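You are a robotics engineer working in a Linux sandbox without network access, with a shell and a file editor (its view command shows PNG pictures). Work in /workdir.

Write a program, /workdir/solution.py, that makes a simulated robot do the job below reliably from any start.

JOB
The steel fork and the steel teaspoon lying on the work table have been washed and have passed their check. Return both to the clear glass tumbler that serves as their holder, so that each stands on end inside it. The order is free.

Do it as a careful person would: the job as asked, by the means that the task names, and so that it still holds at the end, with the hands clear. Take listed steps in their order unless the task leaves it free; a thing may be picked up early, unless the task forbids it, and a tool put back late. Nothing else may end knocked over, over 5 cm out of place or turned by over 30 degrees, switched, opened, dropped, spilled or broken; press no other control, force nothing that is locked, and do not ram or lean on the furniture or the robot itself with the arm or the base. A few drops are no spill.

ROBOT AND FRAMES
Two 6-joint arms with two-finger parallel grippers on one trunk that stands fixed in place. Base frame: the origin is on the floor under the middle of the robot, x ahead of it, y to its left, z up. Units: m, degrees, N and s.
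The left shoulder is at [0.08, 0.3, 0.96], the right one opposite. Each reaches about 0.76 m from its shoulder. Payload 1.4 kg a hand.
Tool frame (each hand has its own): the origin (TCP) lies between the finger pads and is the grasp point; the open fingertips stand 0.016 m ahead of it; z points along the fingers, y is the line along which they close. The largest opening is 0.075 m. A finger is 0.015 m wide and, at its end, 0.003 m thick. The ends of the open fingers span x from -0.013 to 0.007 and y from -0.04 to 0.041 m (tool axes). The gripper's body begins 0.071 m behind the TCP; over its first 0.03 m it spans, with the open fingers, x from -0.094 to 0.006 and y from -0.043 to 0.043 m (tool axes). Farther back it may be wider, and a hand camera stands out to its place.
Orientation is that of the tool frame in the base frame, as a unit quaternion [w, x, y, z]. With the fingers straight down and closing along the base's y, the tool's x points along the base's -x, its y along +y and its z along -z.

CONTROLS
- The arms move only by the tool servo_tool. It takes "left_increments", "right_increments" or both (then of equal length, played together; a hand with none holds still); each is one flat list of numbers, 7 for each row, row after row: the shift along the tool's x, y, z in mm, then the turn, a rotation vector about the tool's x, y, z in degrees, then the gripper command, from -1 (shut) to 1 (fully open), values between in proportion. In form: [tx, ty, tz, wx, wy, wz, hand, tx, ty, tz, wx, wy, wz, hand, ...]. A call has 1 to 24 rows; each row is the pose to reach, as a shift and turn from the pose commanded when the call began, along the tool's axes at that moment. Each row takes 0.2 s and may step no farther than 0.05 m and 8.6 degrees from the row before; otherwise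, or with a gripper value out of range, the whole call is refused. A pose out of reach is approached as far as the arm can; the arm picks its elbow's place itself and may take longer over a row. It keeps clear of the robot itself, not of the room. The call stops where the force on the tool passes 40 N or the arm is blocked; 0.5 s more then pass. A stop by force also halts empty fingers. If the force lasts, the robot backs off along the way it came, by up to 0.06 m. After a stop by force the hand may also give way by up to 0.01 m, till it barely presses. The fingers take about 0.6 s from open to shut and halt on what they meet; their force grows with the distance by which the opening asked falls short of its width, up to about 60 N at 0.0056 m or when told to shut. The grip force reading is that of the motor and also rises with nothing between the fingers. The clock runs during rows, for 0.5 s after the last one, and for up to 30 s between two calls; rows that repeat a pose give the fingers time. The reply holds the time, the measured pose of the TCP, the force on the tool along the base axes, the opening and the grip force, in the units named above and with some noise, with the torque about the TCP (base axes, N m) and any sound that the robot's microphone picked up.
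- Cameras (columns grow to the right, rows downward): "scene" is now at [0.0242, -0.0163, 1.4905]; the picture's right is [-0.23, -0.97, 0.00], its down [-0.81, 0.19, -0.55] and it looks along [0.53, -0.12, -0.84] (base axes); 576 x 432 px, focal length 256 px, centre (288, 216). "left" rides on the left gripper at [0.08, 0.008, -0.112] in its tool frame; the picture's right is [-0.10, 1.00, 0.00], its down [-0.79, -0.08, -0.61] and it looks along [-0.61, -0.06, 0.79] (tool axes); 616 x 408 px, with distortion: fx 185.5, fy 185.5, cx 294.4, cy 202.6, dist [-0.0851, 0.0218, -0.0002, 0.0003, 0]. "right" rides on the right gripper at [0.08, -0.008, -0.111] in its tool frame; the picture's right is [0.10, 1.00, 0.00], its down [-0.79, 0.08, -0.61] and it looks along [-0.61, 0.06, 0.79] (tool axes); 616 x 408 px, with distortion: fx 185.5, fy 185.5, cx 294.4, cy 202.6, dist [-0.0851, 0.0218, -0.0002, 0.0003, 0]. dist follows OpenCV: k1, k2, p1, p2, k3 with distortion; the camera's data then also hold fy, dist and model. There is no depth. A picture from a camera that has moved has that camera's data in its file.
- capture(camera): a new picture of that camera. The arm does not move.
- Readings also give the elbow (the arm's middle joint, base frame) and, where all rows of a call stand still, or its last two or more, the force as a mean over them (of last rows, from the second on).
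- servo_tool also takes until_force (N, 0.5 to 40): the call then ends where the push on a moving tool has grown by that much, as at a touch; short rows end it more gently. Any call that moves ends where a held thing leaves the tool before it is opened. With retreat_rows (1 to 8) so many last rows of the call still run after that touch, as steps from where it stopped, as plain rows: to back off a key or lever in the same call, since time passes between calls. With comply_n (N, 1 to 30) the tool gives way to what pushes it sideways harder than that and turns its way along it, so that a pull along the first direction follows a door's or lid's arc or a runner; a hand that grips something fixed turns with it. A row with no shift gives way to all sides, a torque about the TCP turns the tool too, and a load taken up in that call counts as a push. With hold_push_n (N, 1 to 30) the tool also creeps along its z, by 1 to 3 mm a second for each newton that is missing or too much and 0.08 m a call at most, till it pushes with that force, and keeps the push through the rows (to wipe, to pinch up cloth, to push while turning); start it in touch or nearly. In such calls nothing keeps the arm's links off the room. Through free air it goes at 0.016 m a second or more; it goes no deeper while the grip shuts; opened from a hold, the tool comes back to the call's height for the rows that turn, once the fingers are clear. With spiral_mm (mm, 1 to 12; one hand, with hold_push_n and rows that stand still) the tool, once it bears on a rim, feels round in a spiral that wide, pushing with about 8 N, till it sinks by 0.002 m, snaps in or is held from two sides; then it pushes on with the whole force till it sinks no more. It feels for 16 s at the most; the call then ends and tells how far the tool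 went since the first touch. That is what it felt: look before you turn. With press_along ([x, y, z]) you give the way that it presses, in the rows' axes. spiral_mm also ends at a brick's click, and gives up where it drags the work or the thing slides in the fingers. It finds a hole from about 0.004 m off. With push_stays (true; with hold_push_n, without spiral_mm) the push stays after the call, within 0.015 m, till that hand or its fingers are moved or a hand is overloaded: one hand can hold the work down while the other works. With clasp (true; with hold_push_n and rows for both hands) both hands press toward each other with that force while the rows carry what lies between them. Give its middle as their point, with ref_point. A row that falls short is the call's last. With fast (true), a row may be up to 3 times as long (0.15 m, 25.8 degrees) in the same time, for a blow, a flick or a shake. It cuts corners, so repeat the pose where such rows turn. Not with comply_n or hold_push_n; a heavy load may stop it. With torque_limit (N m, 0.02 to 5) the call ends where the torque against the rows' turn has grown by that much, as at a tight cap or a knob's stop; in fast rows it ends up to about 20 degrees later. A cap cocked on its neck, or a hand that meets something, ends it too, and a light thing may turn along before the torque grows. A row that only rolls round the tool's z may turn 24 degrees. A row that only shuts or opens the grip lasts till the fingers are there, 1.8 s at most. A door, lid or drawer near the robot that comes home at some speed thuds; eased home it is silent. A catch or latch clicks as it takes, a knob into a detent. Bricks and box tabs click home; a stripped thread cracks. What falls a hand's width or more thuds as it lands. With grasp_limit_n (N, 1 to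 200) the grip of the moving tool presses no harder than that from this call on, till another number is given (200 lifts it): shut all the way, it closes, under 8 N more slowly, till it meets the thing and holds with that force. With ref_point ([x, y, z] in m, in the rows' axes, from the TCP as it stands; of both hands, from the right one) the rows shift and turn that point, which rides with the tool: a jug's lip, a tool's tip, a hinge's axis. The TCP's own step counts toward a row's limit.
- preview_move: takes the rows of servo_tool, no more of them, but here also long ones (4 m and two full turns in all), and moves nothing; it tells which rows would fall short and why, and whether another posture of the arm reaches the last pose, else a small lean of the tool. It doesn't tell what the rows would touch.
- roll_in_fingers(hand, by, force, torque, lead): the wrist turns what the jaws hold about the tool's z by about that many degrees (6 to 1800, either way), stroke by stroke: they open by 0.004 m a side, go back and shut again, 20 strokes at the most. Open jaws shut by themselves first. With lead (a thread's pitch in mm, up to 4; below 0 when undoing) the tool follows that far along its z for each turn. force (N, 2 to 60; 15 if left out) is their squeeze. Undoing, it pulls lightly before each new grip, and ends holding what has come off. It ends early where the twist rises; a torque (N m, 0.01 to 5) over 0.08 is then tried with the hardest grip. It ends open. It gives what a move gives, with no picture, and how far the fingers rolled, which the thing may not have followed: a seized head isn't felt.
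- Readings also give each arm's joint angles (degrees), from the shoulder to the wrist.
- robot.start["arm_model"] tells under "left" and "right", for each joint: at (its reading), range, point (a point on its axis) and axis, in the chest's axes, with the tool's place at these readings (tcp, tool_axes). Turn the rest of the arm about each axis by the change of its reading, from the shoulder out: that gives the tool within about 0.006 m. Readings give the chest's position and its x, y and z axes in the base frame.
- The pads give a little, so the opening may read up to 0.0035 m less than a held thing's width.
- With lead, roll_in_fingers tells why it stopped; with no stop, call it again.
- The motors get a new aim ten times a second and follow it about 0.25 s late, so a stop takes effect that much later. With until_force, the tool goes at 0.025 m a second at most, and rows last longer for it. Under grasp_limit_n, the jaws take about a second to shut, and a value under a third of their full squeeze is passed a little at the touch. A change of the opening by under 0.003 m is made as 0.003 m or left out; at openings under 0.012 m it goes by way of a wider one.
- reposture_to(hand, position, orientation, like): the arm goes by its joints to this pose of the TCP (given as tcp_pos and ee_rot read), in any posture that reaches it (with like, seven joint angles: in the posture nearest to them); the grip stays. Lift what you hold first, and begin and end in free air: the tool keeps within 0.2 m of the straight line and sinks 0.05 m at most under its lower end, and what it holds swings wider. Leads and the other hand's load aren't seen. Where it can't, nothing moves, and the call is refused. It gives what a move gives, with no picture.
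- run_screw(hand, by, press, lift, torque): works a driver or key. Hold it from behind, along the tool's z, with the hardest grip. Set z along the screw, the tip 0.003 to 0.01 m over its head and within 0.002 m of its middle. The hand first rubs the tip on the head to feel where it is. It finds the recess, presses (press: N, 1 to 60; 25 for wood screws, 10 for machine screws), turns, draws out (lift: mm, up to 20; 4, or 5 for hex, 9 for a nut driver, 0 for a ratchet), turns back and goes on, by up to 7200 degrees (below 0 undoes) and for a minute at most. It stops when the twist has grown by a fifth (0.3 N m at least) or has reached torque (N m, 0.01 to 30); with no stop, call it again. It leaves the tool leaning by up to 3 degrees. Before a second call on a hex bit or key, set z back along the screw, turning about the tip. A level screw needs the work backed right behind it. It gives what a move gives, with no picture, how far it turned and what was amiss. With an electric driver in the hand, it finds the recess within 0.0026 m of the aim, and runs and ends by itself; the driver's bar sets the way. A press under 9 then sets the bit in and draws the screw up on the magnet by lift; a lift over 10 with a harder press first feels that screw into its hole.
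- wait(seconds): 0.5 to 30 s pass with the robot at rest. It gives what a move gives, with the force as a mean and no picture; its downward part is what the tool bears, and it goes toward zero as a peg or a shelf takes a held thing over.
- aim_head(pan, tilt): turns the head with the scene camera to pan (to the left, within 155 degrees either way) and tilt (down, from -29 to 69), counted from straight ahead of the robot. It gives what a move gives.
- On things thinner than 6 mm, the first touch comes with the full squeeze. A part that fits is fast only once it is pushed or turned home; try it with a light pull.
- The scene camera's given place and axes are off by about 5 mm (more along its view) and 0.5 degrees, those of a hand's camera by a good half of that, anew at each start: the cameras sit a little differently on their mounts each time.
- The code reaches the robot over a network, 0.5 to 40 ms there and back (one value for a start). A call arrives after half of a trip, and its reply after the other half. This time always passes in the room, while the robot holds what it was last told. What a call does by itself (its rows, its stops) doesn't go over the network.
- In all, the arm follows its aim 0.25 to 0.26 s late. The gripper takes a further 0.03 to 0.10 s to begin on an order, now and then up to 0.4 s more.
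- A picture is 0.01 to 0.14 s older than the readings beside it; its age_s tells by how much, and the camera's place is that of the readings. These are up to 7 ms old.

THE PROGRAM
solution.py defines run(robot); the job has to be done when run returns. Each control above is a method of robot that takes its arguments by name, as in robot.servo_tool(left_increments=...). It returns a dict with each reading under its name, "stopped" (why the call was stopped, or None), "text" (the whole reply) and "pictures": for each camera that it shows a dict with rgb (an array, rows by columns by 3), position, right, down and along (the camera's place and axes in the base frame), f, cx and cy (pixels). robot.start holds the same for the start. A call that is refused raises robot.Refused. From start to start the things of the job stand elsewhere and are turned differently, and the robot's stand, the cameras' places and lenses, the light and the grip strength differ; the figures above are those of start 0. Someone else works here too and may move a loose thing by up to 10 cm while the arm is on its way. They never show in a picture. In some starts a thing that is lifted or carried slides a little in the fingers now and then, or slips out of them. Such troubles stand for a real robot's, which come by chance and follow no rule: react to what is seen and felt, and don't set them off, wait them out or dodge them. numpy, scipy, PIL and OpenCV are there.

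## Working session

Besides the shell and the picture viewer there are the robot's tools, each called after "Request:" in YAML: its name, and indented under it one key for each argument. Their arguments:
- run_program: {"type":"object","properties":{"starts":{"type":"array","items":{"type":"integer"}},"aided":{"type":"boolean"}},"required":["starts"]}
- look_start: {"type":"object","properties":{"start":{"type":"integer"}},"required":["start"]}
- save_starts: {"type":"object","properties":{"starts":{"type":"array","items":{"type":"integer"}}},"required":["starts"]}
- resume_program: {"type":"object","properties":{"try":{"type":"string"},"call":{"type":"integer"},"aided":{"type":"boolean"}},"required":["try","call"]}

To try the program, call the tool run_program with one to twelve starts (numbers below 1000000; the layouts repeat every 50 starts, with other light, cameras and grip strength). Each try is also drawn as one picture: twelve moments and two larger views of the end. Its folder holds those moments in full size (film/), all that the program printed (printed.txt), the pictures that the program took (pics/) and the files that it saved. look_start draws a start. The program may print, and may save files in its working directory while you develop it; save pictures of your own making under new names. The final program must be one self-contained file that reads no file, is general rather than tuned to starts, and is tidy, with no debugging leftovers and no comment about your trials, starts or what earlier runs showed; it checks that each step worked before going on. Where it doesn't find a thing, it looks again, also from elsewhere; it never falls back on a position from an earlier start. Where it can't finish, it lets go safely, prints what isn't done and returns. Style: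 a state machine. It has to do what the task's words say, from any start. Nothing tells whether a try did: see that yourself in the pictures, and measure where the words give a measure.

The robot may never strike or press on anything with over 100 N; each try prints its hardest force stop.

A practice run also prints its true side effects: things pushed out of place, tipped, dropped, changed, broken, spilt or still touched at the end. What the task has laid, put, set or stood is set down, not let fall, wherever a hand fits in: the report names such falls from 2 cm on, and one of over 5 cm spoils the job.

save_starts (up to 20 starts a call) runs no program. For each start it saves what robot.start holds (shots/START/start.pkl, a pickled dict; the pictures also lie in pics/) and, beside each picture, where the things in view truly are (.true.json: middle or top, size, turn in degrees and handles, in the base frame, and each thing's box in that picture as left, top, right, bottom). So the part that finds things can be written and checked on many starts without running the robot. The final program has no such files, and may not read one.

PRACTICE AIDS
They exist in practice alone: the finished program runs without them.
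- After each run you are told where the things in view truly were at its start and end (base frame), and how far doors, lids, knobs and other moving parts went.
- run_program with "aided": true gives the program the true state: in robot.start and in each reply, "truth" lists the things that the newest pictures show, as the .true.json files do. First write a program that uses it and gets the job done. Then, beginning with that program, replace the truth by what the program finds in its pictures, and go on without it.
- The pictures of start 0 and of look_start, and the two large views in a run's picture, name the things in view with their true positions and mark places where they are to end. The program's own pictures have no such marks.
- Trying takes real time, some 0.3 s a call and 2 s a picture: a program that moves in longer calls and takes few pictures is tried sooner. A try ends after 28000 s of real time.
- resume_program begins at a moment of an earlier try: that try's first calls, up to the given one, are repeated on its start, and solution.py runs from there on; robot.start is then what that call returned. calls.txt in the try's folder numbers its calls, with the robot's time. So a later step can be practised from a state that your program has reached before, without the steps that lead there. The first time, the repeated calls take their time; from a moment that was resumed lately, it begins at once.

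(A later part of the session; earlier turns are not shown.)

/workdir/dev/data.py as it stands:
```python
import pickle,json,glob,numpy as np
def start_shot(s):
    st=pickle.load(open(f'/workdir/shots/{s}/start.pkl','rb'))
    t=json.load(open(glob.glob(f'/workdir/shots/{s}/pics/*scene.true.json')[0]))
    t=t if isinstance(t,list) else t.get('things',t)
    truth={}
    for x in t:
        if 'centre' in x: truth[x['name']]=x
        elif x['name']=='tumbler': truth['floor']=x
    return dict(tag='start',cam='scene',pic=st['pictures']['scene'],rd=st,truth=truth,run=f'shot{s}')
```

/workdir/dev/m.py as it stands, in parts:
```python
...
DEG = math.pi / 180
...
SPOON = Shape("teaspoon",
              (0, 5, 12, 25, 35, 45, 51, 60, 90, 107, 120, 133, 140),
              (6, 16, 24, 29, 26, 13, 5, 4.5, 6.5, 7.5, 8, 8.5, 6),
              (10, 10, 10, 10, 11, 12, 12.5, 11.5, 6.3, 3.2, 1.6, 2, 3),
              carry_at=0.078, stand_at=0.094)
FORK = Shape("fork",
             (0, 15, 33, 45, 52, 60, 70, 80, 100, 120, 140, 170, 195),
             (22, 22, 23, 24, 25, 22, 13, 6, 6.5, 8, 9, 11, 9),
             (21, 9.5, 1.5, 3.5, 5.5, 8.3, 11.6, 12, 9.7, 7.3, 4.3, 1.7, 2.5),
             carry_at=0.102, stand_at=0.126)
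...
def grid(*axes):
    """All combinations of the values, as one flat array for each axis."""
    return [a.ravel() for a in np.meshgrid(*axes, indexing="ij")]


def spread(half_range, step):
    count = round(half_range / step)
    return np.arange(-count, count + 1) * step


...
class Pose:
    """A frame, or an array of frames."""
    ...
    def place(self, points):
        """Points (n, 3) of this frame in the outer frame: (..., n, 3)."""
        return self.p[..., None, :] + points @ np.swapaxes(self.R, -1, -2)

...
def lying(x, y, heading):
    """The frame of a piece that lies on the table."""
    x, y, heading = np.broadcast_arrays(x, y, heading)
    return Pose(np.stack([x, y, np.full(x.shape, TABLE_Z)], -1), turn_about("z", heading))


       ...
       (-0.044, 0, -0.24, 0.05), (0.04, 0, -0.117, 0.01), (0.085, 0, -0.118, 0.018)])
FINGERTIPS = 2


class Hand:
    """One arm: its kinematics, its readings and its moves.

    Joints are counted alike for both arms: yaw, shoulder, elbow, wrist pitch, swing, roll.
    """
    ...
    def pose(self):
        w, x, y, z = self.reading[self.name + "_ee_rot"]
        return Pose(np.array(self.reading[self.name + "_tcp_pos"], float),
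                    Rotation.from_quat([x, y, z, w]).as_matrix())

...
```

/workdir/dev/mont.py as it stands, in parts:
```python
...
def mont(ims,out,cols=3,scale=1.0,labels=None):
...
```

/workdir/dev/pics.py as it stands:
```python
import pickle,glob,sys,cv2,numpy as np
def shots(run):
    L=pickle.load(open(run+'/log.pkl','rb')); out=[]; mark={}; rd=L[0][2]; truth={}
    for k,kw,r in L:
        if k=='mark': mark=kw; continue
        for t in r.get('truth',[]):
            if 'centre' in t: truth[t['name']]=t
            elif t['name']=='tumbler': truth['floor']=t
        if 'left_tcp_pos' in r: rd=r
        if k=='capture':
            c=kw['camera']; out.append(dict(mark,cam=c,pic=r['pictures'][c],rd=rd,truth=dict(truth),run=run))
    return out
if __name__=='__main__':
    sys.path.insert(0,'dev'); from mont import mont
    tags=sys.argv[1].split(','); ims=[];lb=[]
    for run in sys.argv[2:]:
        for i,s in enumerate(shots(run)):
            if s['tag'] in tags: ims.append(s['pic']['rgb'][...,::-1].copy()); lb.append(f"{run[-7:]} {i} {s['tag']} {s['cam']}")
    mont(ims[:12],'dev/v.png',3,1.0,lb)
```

```bash
cd /workdir && cat dev/cam.py dev/mont.py; ls shots/0 shots/0/pics; cat shots/0/pics/*scene.true.json | head -150; python -c "
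import pickle
s=pickle.load(open('shots/3/start.pkl','rb'))
for k,v in s['pictures'].items(): print(k,{a:(b.shape if a=='rgb' else b) for a,b in v.items()})
print(list(s))
"
```

```text
class Cam:
    def __init__(s,p):
        s.rgb=p.get('rgb'); s.pos=np.array(p['position'],float)
        s.R=Rot.from_matrix(np.c_[p['right'],p['down'],p['along']]).as_matrix()
        s.K=np.array([[p['f'],0,p['cx']],[0,p.get('fy',p['f']),p['cy']],[0,0,1.]]); s.dist=np.array(p.get('dist',[0.]*5),float)
    def proj(s,P):
        c=(np.asarray(P,float)-s.pos)@s.R; x=c[...,0]/c[...,2]; y=c[...,1]/c[...,2]; r=x*x+y*y
        k1,k2,p1,p2,k3=s.dist; m=1+r*(k1+r*(k2+r*k3))
        return np.stack([s.K[0,0]*(x*m+2*p1*x*y+p2*(r+2*x*x))+s.K[0,2],s.K[1,1]*(y*m+p1*(r+2*y*y)+2*p2*x*y)+s.K[1,2]],-1)
    def ray(s,uv):
        n=cv2.undistortPointsIter(np.array(uv,float).reshape(-1,1,2),s.K,s.dist,None,None,(3,50,1e-8)).reshape(-1,2)
        d=np.c_[n,np.ones(len(n))]@s.R.T; return d/np.linalg.norm(d,axis=1,keepdims=True)
    def hit(s,uv,z):
        d=s.ray(uv); return s.pos+d*((z-s.pos[2])/d[:,2])[:,None]
import sys,cv2,numpy as np,glob
def mont(ims,out,cols=3,scale=1.0,labels=None):
    ims=[cv2.resize(i,None,fx=scale,fy=scale,interpolation=cv2.INTER_CUBIC if scale>1 else cv2.INTER_AREA) if scale!=1 else i.copy() for i in ims]
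    H=max(i.shape[0] for i in ims);W=max(i.shape[1] for i in ims)
    rows=(len(ims)+cols-1)//cols; M=np.zeros((rows*H,min(cols,len(ims))*W,3),np.uint8)
    for k,i in enumerate(ims):
        if i.ndim==2: i=cv2.cvtColor(i,cv2.COLOR_GRAY2BGR)
        if labels: cv2.putText(i,str(labels[k]),(4,14),0,0.5,(0,255,0),1)
        M[k//cols*H:k//cols*H+i.shape[0],k%cols*W:k%cols*W+i.shape[1]]=i
    cv2.imwrite(out,M)
if __name__=='__main__':
    fs=sys.argv[3:]; mont([cv2.imread(f) for f in fs],'/workdir/dev/v.png',int(sys.argv[1]),float(sys.argv[2]),[f.split('/')[-1] for f in fs])
shots/0:
pics
start.pkl

shots/0/pics:
000_left.json
000_left.png
000_left.true.json
000_right.json
000_right.png
000_right.true.json
000_scene.json
000_scene.png
000_scene.true.json
{"time_s": 0.0, "things": [{"name": "fork", "centre": [0.432, -0.012, 0.911], "size": [0.195, 0.025, 0.022], "yaw": -110.0, "tilt": 0, "foot_top_z": [0.9, 0.922], "handles": [[0.441, 0.014, 0.907]], "box": [214, 206, 285, 217]}, {"name": "tumbler", "top": [0.61, -0.175, 0.912], "size": [0.049, 0.049], "yaw": 93.0}, {"name": "teaspoon", "centre": [0.413, -0.211, 0.907], "size": [0.14, 0.029, 0.014], "yaw": -147.0, "tilt": 0, "foot_top_z": [0.9, 0.914], "handles": [[0.429, -0.2, 0.907]], "box": [302, 189, 334, 215]}, {"name": "tumbler", "centre": [0.61, -0.175, 0.946], "size": [0.08, 0.078, 0.092], "yaw": 93.0, "tilt": 0, "foot_top_z": [0.9, 0.992], "box": [278, 124, 306, 164]}, {"name": "cutlery drawer", "centre": [0.556, 0.027, 0.768], "handles": [[0.336, 0.027, 0.793]], "moves": "slides", "axis": [-1.0, 0.0, 0.0], "now": 0.0, "shut_open": [0.0, 0.34], "box": [146, 232, 329, 278]}, {"name": "utensil drawer", "centre": [0.556, -0.55, 0.768], "handles": [[0.336, -0.55, 0.793]], "moves": "slides", "axis": [-1.0, 0.0, 0.0], "now":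 0.0, "shut_open": [0.0, 0.34], "box": [339, 206, 448, 238]}]}scene {'position': array([0.0283, 0.0118, 1.4941]), 'right': array([ 0.1575, -0.9875,  0.    ]), 'down': array([-0.7985, -0.1273, -0.5884]), 'along': array([ 0.5811,  0.0927, -0.8086]), 'f': 288.8, 'cx': 288.0, 'cy': 216.0, 'age_s': 0.034, 'rgb': (432, 576, 3)}
right {'position': array([ 0.1577, -0.4681,  1.1459]), 'right': array([-0.0909,  0.9958,  0.0052]), 'down': array([0.7902, 0.0689, 0.609 ]), 'along': array([ 0.6061,  0.0595, -0.7932]), 'f': 185.5, 'cx': 294.4, 'cy': 202.6, 'fy': 185.5, 'dist': array([-0.0851,  0.0218, -0.0002,  0.0003,  0.    ]), 'model': 'radial', 'age_s': 0.05, 'rgb': (408, 616, 3)}
left {'position': array([0.2305, 0.3068, 1.1397]), 'right': array([1.051e-01, 9.945e-01, 4.000e-04]), 'down': array([ 0.757 , -0.0802,  0.6485]), 'along': array([ 0.6449, -0.0679, -0.7612]), 'f': 185.5, 'cx': 294.4, 'cy': 202.6, 'fy': 185.5, 'dist': array([-0.0851,  0.0218, -0.0002,  0.0003,  0.    ]), 'model': 'radial', 'age_s': 0.026, 'rgb': (408, 616, 3)}
['stopped', 'text', 'time', 'left_tcp_pos', 'left_ee_rot', 'left_wrist_force', 'left_ft_torque', 'left_width', 'left_finger_force', 'left_joint angles', 'left_elbow', 'right_tcp_pos', 'right_ee_rot', 'right_wrist_force', 'right_ft_torque', 'right_width', 'right_finger_force', 'right_joint angles', 'right_elbow', 'chest position', 'chest axes', 'head pan, tilt', 'pictures', 'arm_model']
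```

```bash
cd /workdir && python - <<'E'
import sys; sys.path.insert(0,'dev')
from pics import shots
from mont import mont
import glob
ims=[];lb=[]
for run in sorted(glob.glob('runs/013*')):
    s=shots(run); print(run,[(x['tag'],x['cam']) for x in s].__len__(), sum(x['tag']=='survey' for x in s))
    s=[x for x in s if x['tag']=='survey'][0]
    ims.append(s['pic']['rgb'][...,::-1].copy()); lb.append(run)
mont(ims,'dev/v.png',3,1.0,lb)
E
```

```text
runs/013_start1 20 3
runs/013_start20 24 4
runs/013_start28 18 2
runs/013_start3 24 4
runs/013_start5 32 7
runs/013_start7 18 2
```

View /workdir/dev/v.png

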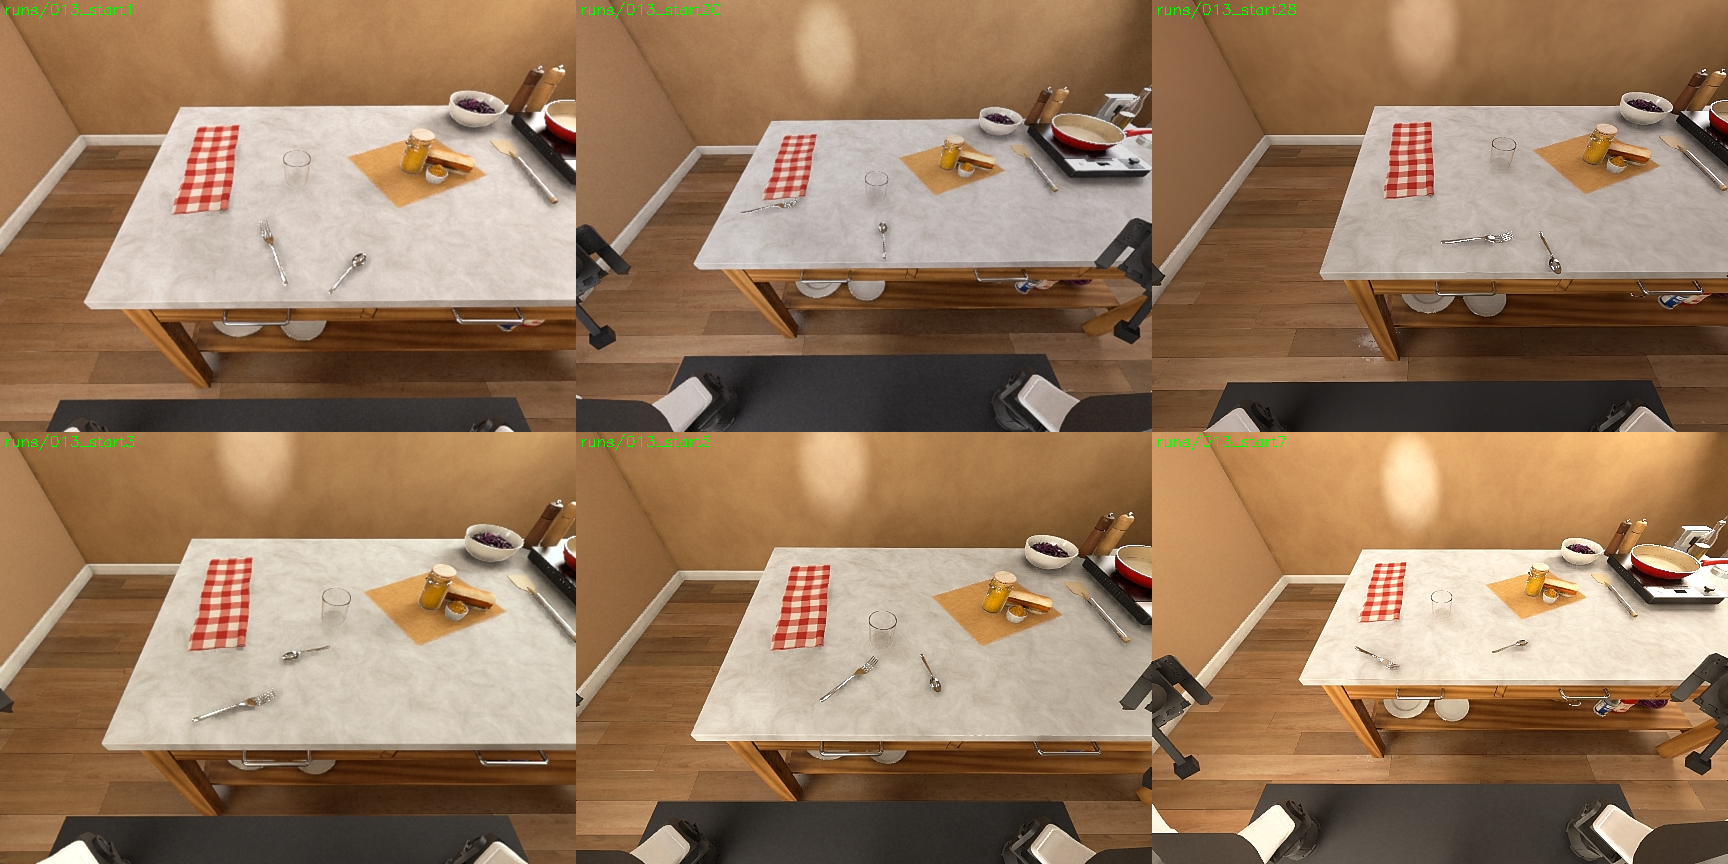

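```bash
cd /workdir && python - <<'E'
import sys; sys.path.insert(0,'dev')
from pics import shots
from mont import mont
import glob
ims=[];lb=[]
for run in sorted(glob.glob('runs/013*')):
    for i,x in enumerate(shots(run)):
        if x['tag']=='hover':
            ims.append(x['pic']['rgb'][:,90:520,::-1].copy()); lb.append(f"{run[14:]} {i} {x['cam']}")
print(len(ims))
mont(ims[:12],'dev/v.png',4,1.0,lb)
E
```

```text
22
```

View /workdir/dev/v.png

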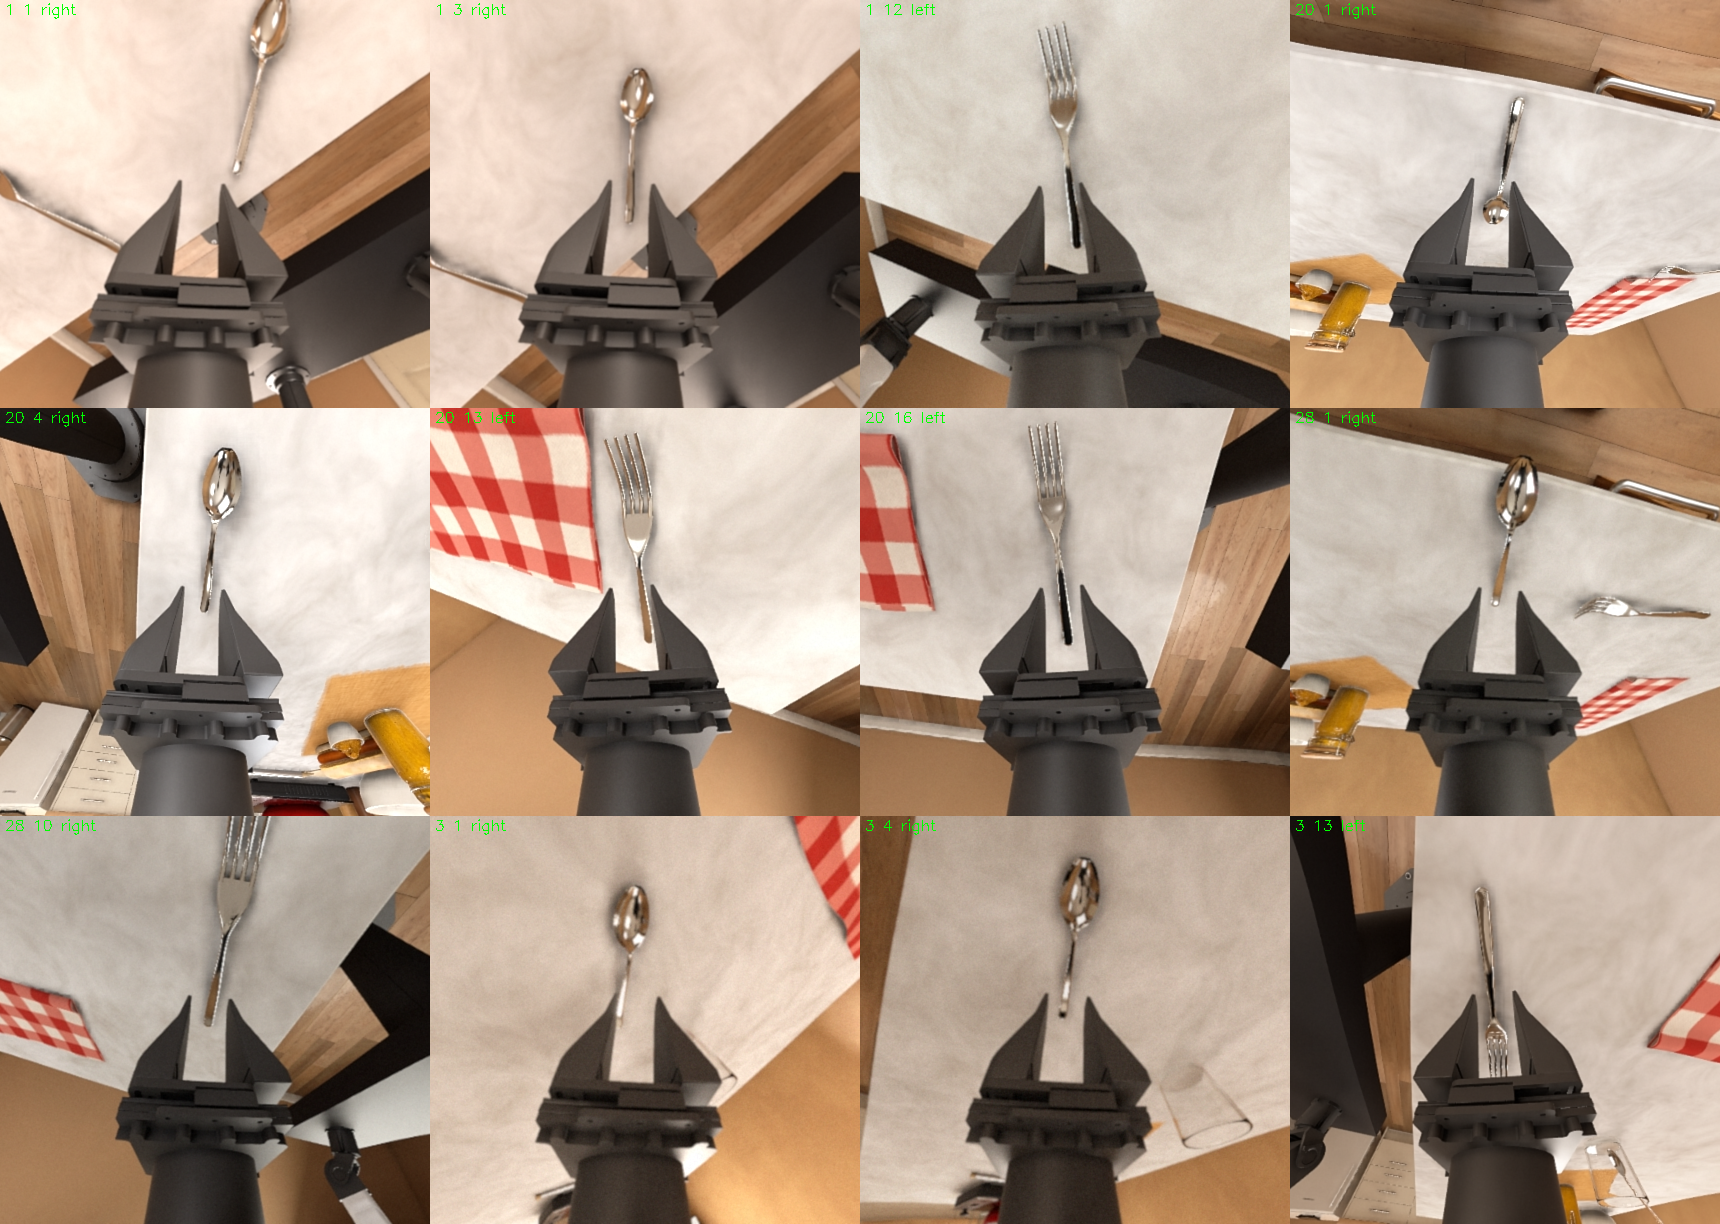

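```bash
cd /workdir && cat > src/20_vision.py <<'E'
# ---------------------------------------------------------------- vision

class View:
    """A picture with its camera's pose and lens."""

    def __init__(self, picture):
        self.rgb = picture["rgb"].astype(np.float32) + 8
        axes = Rotation.from_matrix(np.c_[picture["right"], picture["down"], picture["along"]])
        self.pose = Pose(np.array(picture["position"], float), axes.as_matrix())
        self.focal = np.array([picture["f"], picture.get("fy", picture["f"])])
        self.centre = np.array([picture["cx"], picture["cy"]]) - 0.5
        self.radial = picture.get("dist", (0.0, 0.0))[:2]
        self.visible = np.ones(self.rgb.shape[:2], np.uint8)

    def pixels(self, points):
        local = (points - self.pose.p) @ self.pose.R
        flat = local[..., :2] / np.maximum(local[..., 2:], 0.005)
        square = flat[..., :1] ** 2 + flat[..., 1:] ** 2
        bend = 1 + square * (self.radial[0] + square * self.radial[1])
        return np.clip(flat * bend * self.focal + self.centre, -2000, 2000)

    @staticmethod
    def read(image, pixels):
        """The image's values at these pixels; zero outside it."""
        flat = pixels.reshape(-1, 2).astype(np.float32)
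        block = np.pad(flat, ((0, -len(flat) % 1024), (0, 0))).reshape(-1, 1024, 2)
        values = cv2.remap(image, block, None, cv2.INTER_LINEAR).reshape(-1, *image.shape[2:])
        return values[:len(flat)].reshape(pixels.shape[:-1] + image.shape[2:])

    def sample(self, image, points):
        return self.read(image, self.pixels(points))

    def scale(self, point):
        """Pixels per metre at this point."""
        return self.focal[0] / np.linalg.norm(point - self.pose.p)

    def hide(self, points):
        """Mark the convex body with these corners as something that blocks the view."""
        hull = cv2.convexHull(self.pixels(points).round().astype(np.int32))
        cv2.fillConvexPoly(self.visible, hull, 0)
        cv2.polylines(self.visible, [hull], True, 0, 7)

    def hide_gripper(self, hand):
        inner = hand.gap / 2
        for side in (1, -1):
            self.hide(hand.pose.place(np.array(
                [(x, side * (inner + y), z) for x, y, z in FINGER_CORNERS])))
        self.hide(hand.pose.place(np.transpose(grid([0.008, -0.09], [-0.06, 0.06], [-0.066, -0.15]))))


def disc(diameter):
    size = 2 * round(diameter / 2) + 1
    return cv2.getStructuringElement(cv2.MORPH_ELLIPSE, (size, size))


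def blurred(image, sigma):
    return cv2.GaussianBlur(image, (0, 0), sigma)


class Tabletop:
    """Sorts a picture into bare table, small things on it, and large things that hide it.

    `spots` are points on the table of which most are bare.
    """

    def __init__(self, view, spots):
        self.view = view
        scale = view.scale(spots.mean(0))
        rgb = blurred(view.rgb, 0.0006 * scale + 0.1)
        shown = view.sample(view.visible, spots) > 0
        tone = np.median(view.sample(rgb, spots[shown]), 0) if shown.any() else rgb.mean((0, 1))
        shade = np.log(rgb / tone)
        tint = np.ptp(shade, axis=-1)
        bare = (tint < 0.12) & (np.abs(shade.mean(-1)) < 0.35) & (view.visible > 0)
        for _ in range(2):
            weight = bare.astype(np.float32)[..., None]
            ground = (blurred(shade * weight, 0.016 * scale)
                      / (blurred(weight, 0.016 * scale)[..., None] + 1e-4))
            contrast = np.abs(shade - ground).max(-1)
            bare &= contrast < 0.1
        self.contrast = contrast
        self.detail = cv2.morphologyEx(shade, cv2.MORPH_GRADIENT, disc(2)).max(-1)
        covered = cv2.morphologyEx((contrast > 0.2).astype(np.uint8), cv2.MORPH_OPEN, disc(0.04*scale))
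        self.covered=covered
E
python - <<'E'
s=open('/workdir/src/30_arm.py').read()
if 'FINGER_CORNERS' not in s:
    s=s.replace("FINGERTIPS = 2\n","""FINGERTIPS = 2
# Corners of a finger in the tool frame, with y counted outward from its pad.
FINGER_CORNERS = [(x, y, z) for x, thickness, z in
                  [(0.007, 0.003, 0.016), (-0.007, 0.003, 0.016), (0.006, 0.03, -0.05),
                   (-0.06, 0.03, -0.05), (0.006, 0.03, -0.07), (-0.06, 0.03, -0.07)]
                  for y in (0, thickness)]
""")
    open('/workdir/src/30_arm.py','w').write(s)
E
cat > dev/build.sh <<'E'
cd /workdir; python - <<'P'
import glob
parts=[open(f).read().strip('\n') for f in sorted(glob.glob('src/*.py'))]
open('dev/m.py','w').write('\n\n\n'.join(parts)+'\n')
P
E
cat > dev/sets.py <<'E'
import sys,glob,pickle,os; sys.path.insert(0,'/workdir/dev')
from pics import shots
from data import start_shot
from mont import mont
from m import *
np.set_printoptions(precision=4,suppress=True,linewidth=200)
class Stub:
    def __init__(s,rd): s.start=rd
def hand_of(s,name=None): return Hand(Stub(s['rd']),name or s['cam'])
def all_shots(pat='runs/*'):
    out=[]
    for run in sorted(glob.glob('/workdir/'+pat)):
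        if os.path.exists(run+'/log.pkl'):
            try: S=shots(run)
            except Exception as e: continue
            for i,x in enumerate(S):
                if 'tag' in x: x['id']=f"{run.split('/')[-1].replace('_start','s')}:{i}"; out.append(x)
    return out
def starts():
    out=[start_shot(s) for s in range(50)]
    for x in out: x['id']=x['run']
    return out
SH={'fork':FORK,'teaspoon':SPOON}
def tplace(s,sh): t=s['truth'][sh.name]; return lying(t['centre'][0],t['centre'][1],t['yaw']*DEG)
def is_lying(s,sh): t=s['truth'].get(sh.name); return t and t['foot_top_z'][1]<0.93 and t['foot_top_z'][0]<0.903
def grey(a,k=1): return np.clip(a*k*255,0,255).astype(np.uint8)
E
sh dev/build.sh; cat > dev/t11.py <<'E'
from sets import *
A=all_shots('runs/01[3]*')
H=[x for x in A if x['tag']=='hover']
ims=[]
for s in H[2:8]:
    v=View(s['pic']); v.hide_gripper(hand_of(s)); sh=SH[s['shape']]; pl=tplace(s,sh)
    x,y=grid(spread(0.09,0.01),spread(0.04,0.01)); T=Tabletop(v,pl.place(np.c_[x,y,0*x]))
    im=s['pic']['rgb'][...,::-1].copy(); cs,_=cv2.findContours(v.visible,cv2.RETR_LIST,1); cv2.drawContours(im,cs,-1,(0,255,0),1)
    ims+=[i[:330,170:440] for i in(im,grey(T.contrast,2.5),grey(T.detail,2.5))]
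mont(ims,'/workdir/dev/v.png',6,1.0)
E
cd dev && python t11.py
```

```text
(no output)
```

View /workdir/dev/v.png

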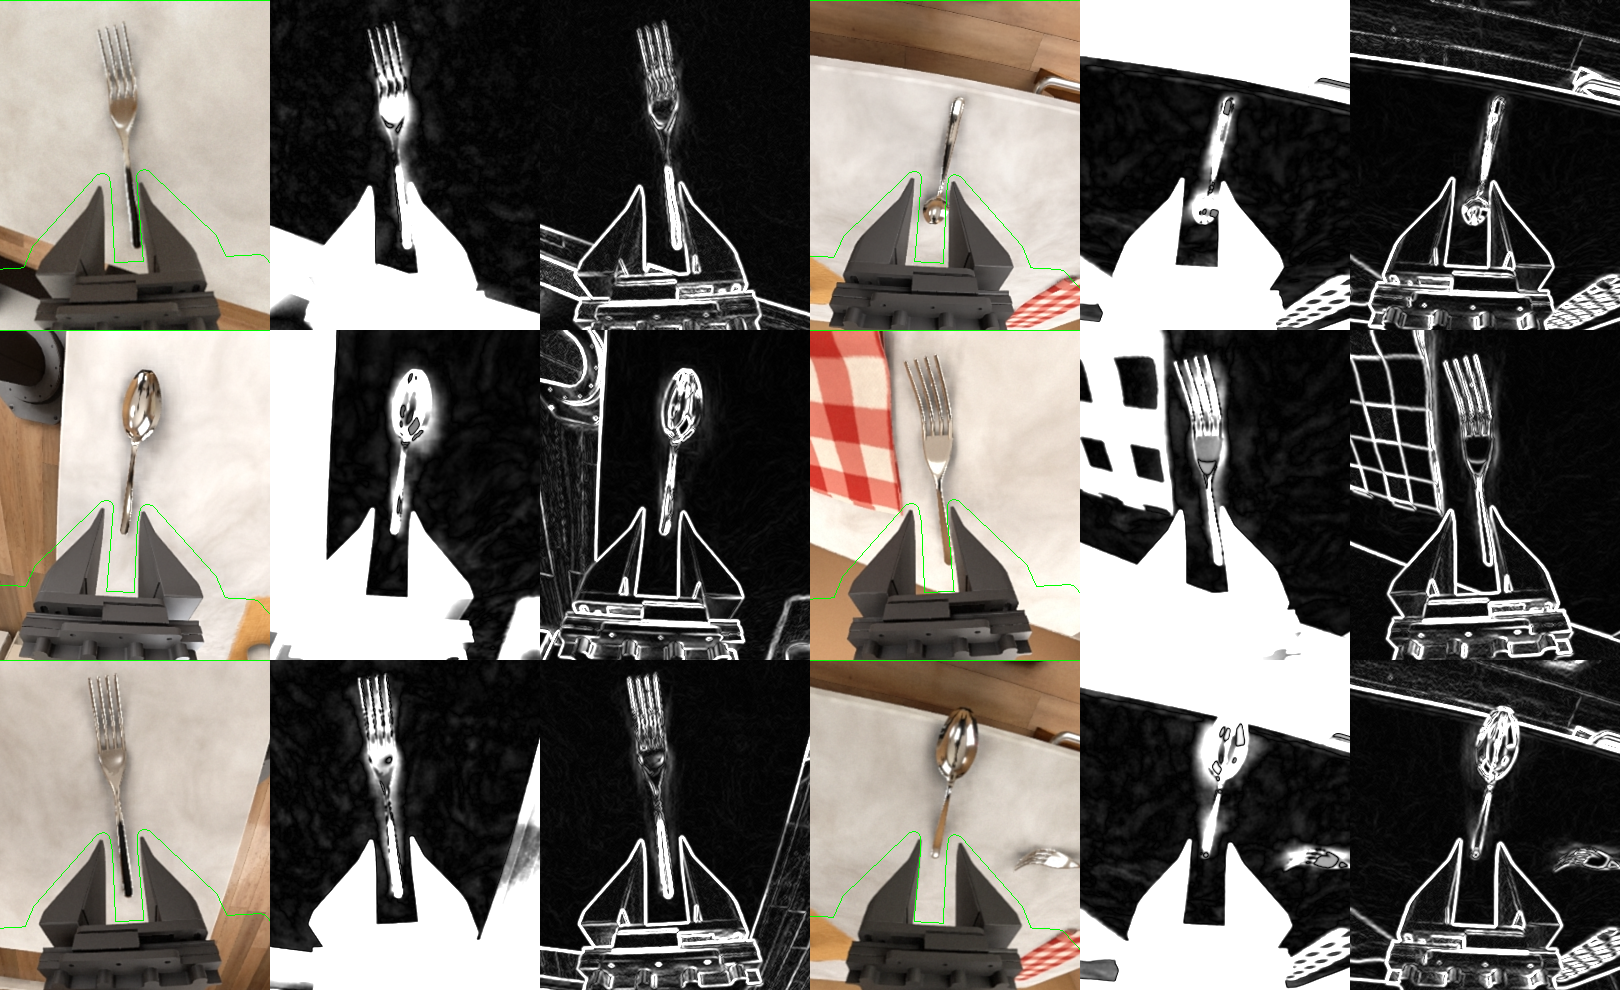

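```bash
cd /workdir/dev && cat > t12.py <<'E'
from sets import *
A=all_shots('runs/01[3]*')
H=[x for x in A if x['tag']=='survey']
H=[H[i] for i in (0,3,7,9,13,20)]
ims=[]
for s in H:
    v=View(s['pic'])
    x,y=grid(np.arange(0.45,0.7,0.01),spread(0.25,0.01)); T=Tabletop(v,np.c_[x,y,0*x+0.9])
    im=s['pic']['rgb'][...,::-1].copy()
    ims+=[i[120:320,130:420] for i in(im,grey(T.contrast,2.5),grey(T.detail,2.5))]
mont(ims,'/workdir/dev/v.png',3,1.5)
E
python t12.py
```

```text
(no output)
```

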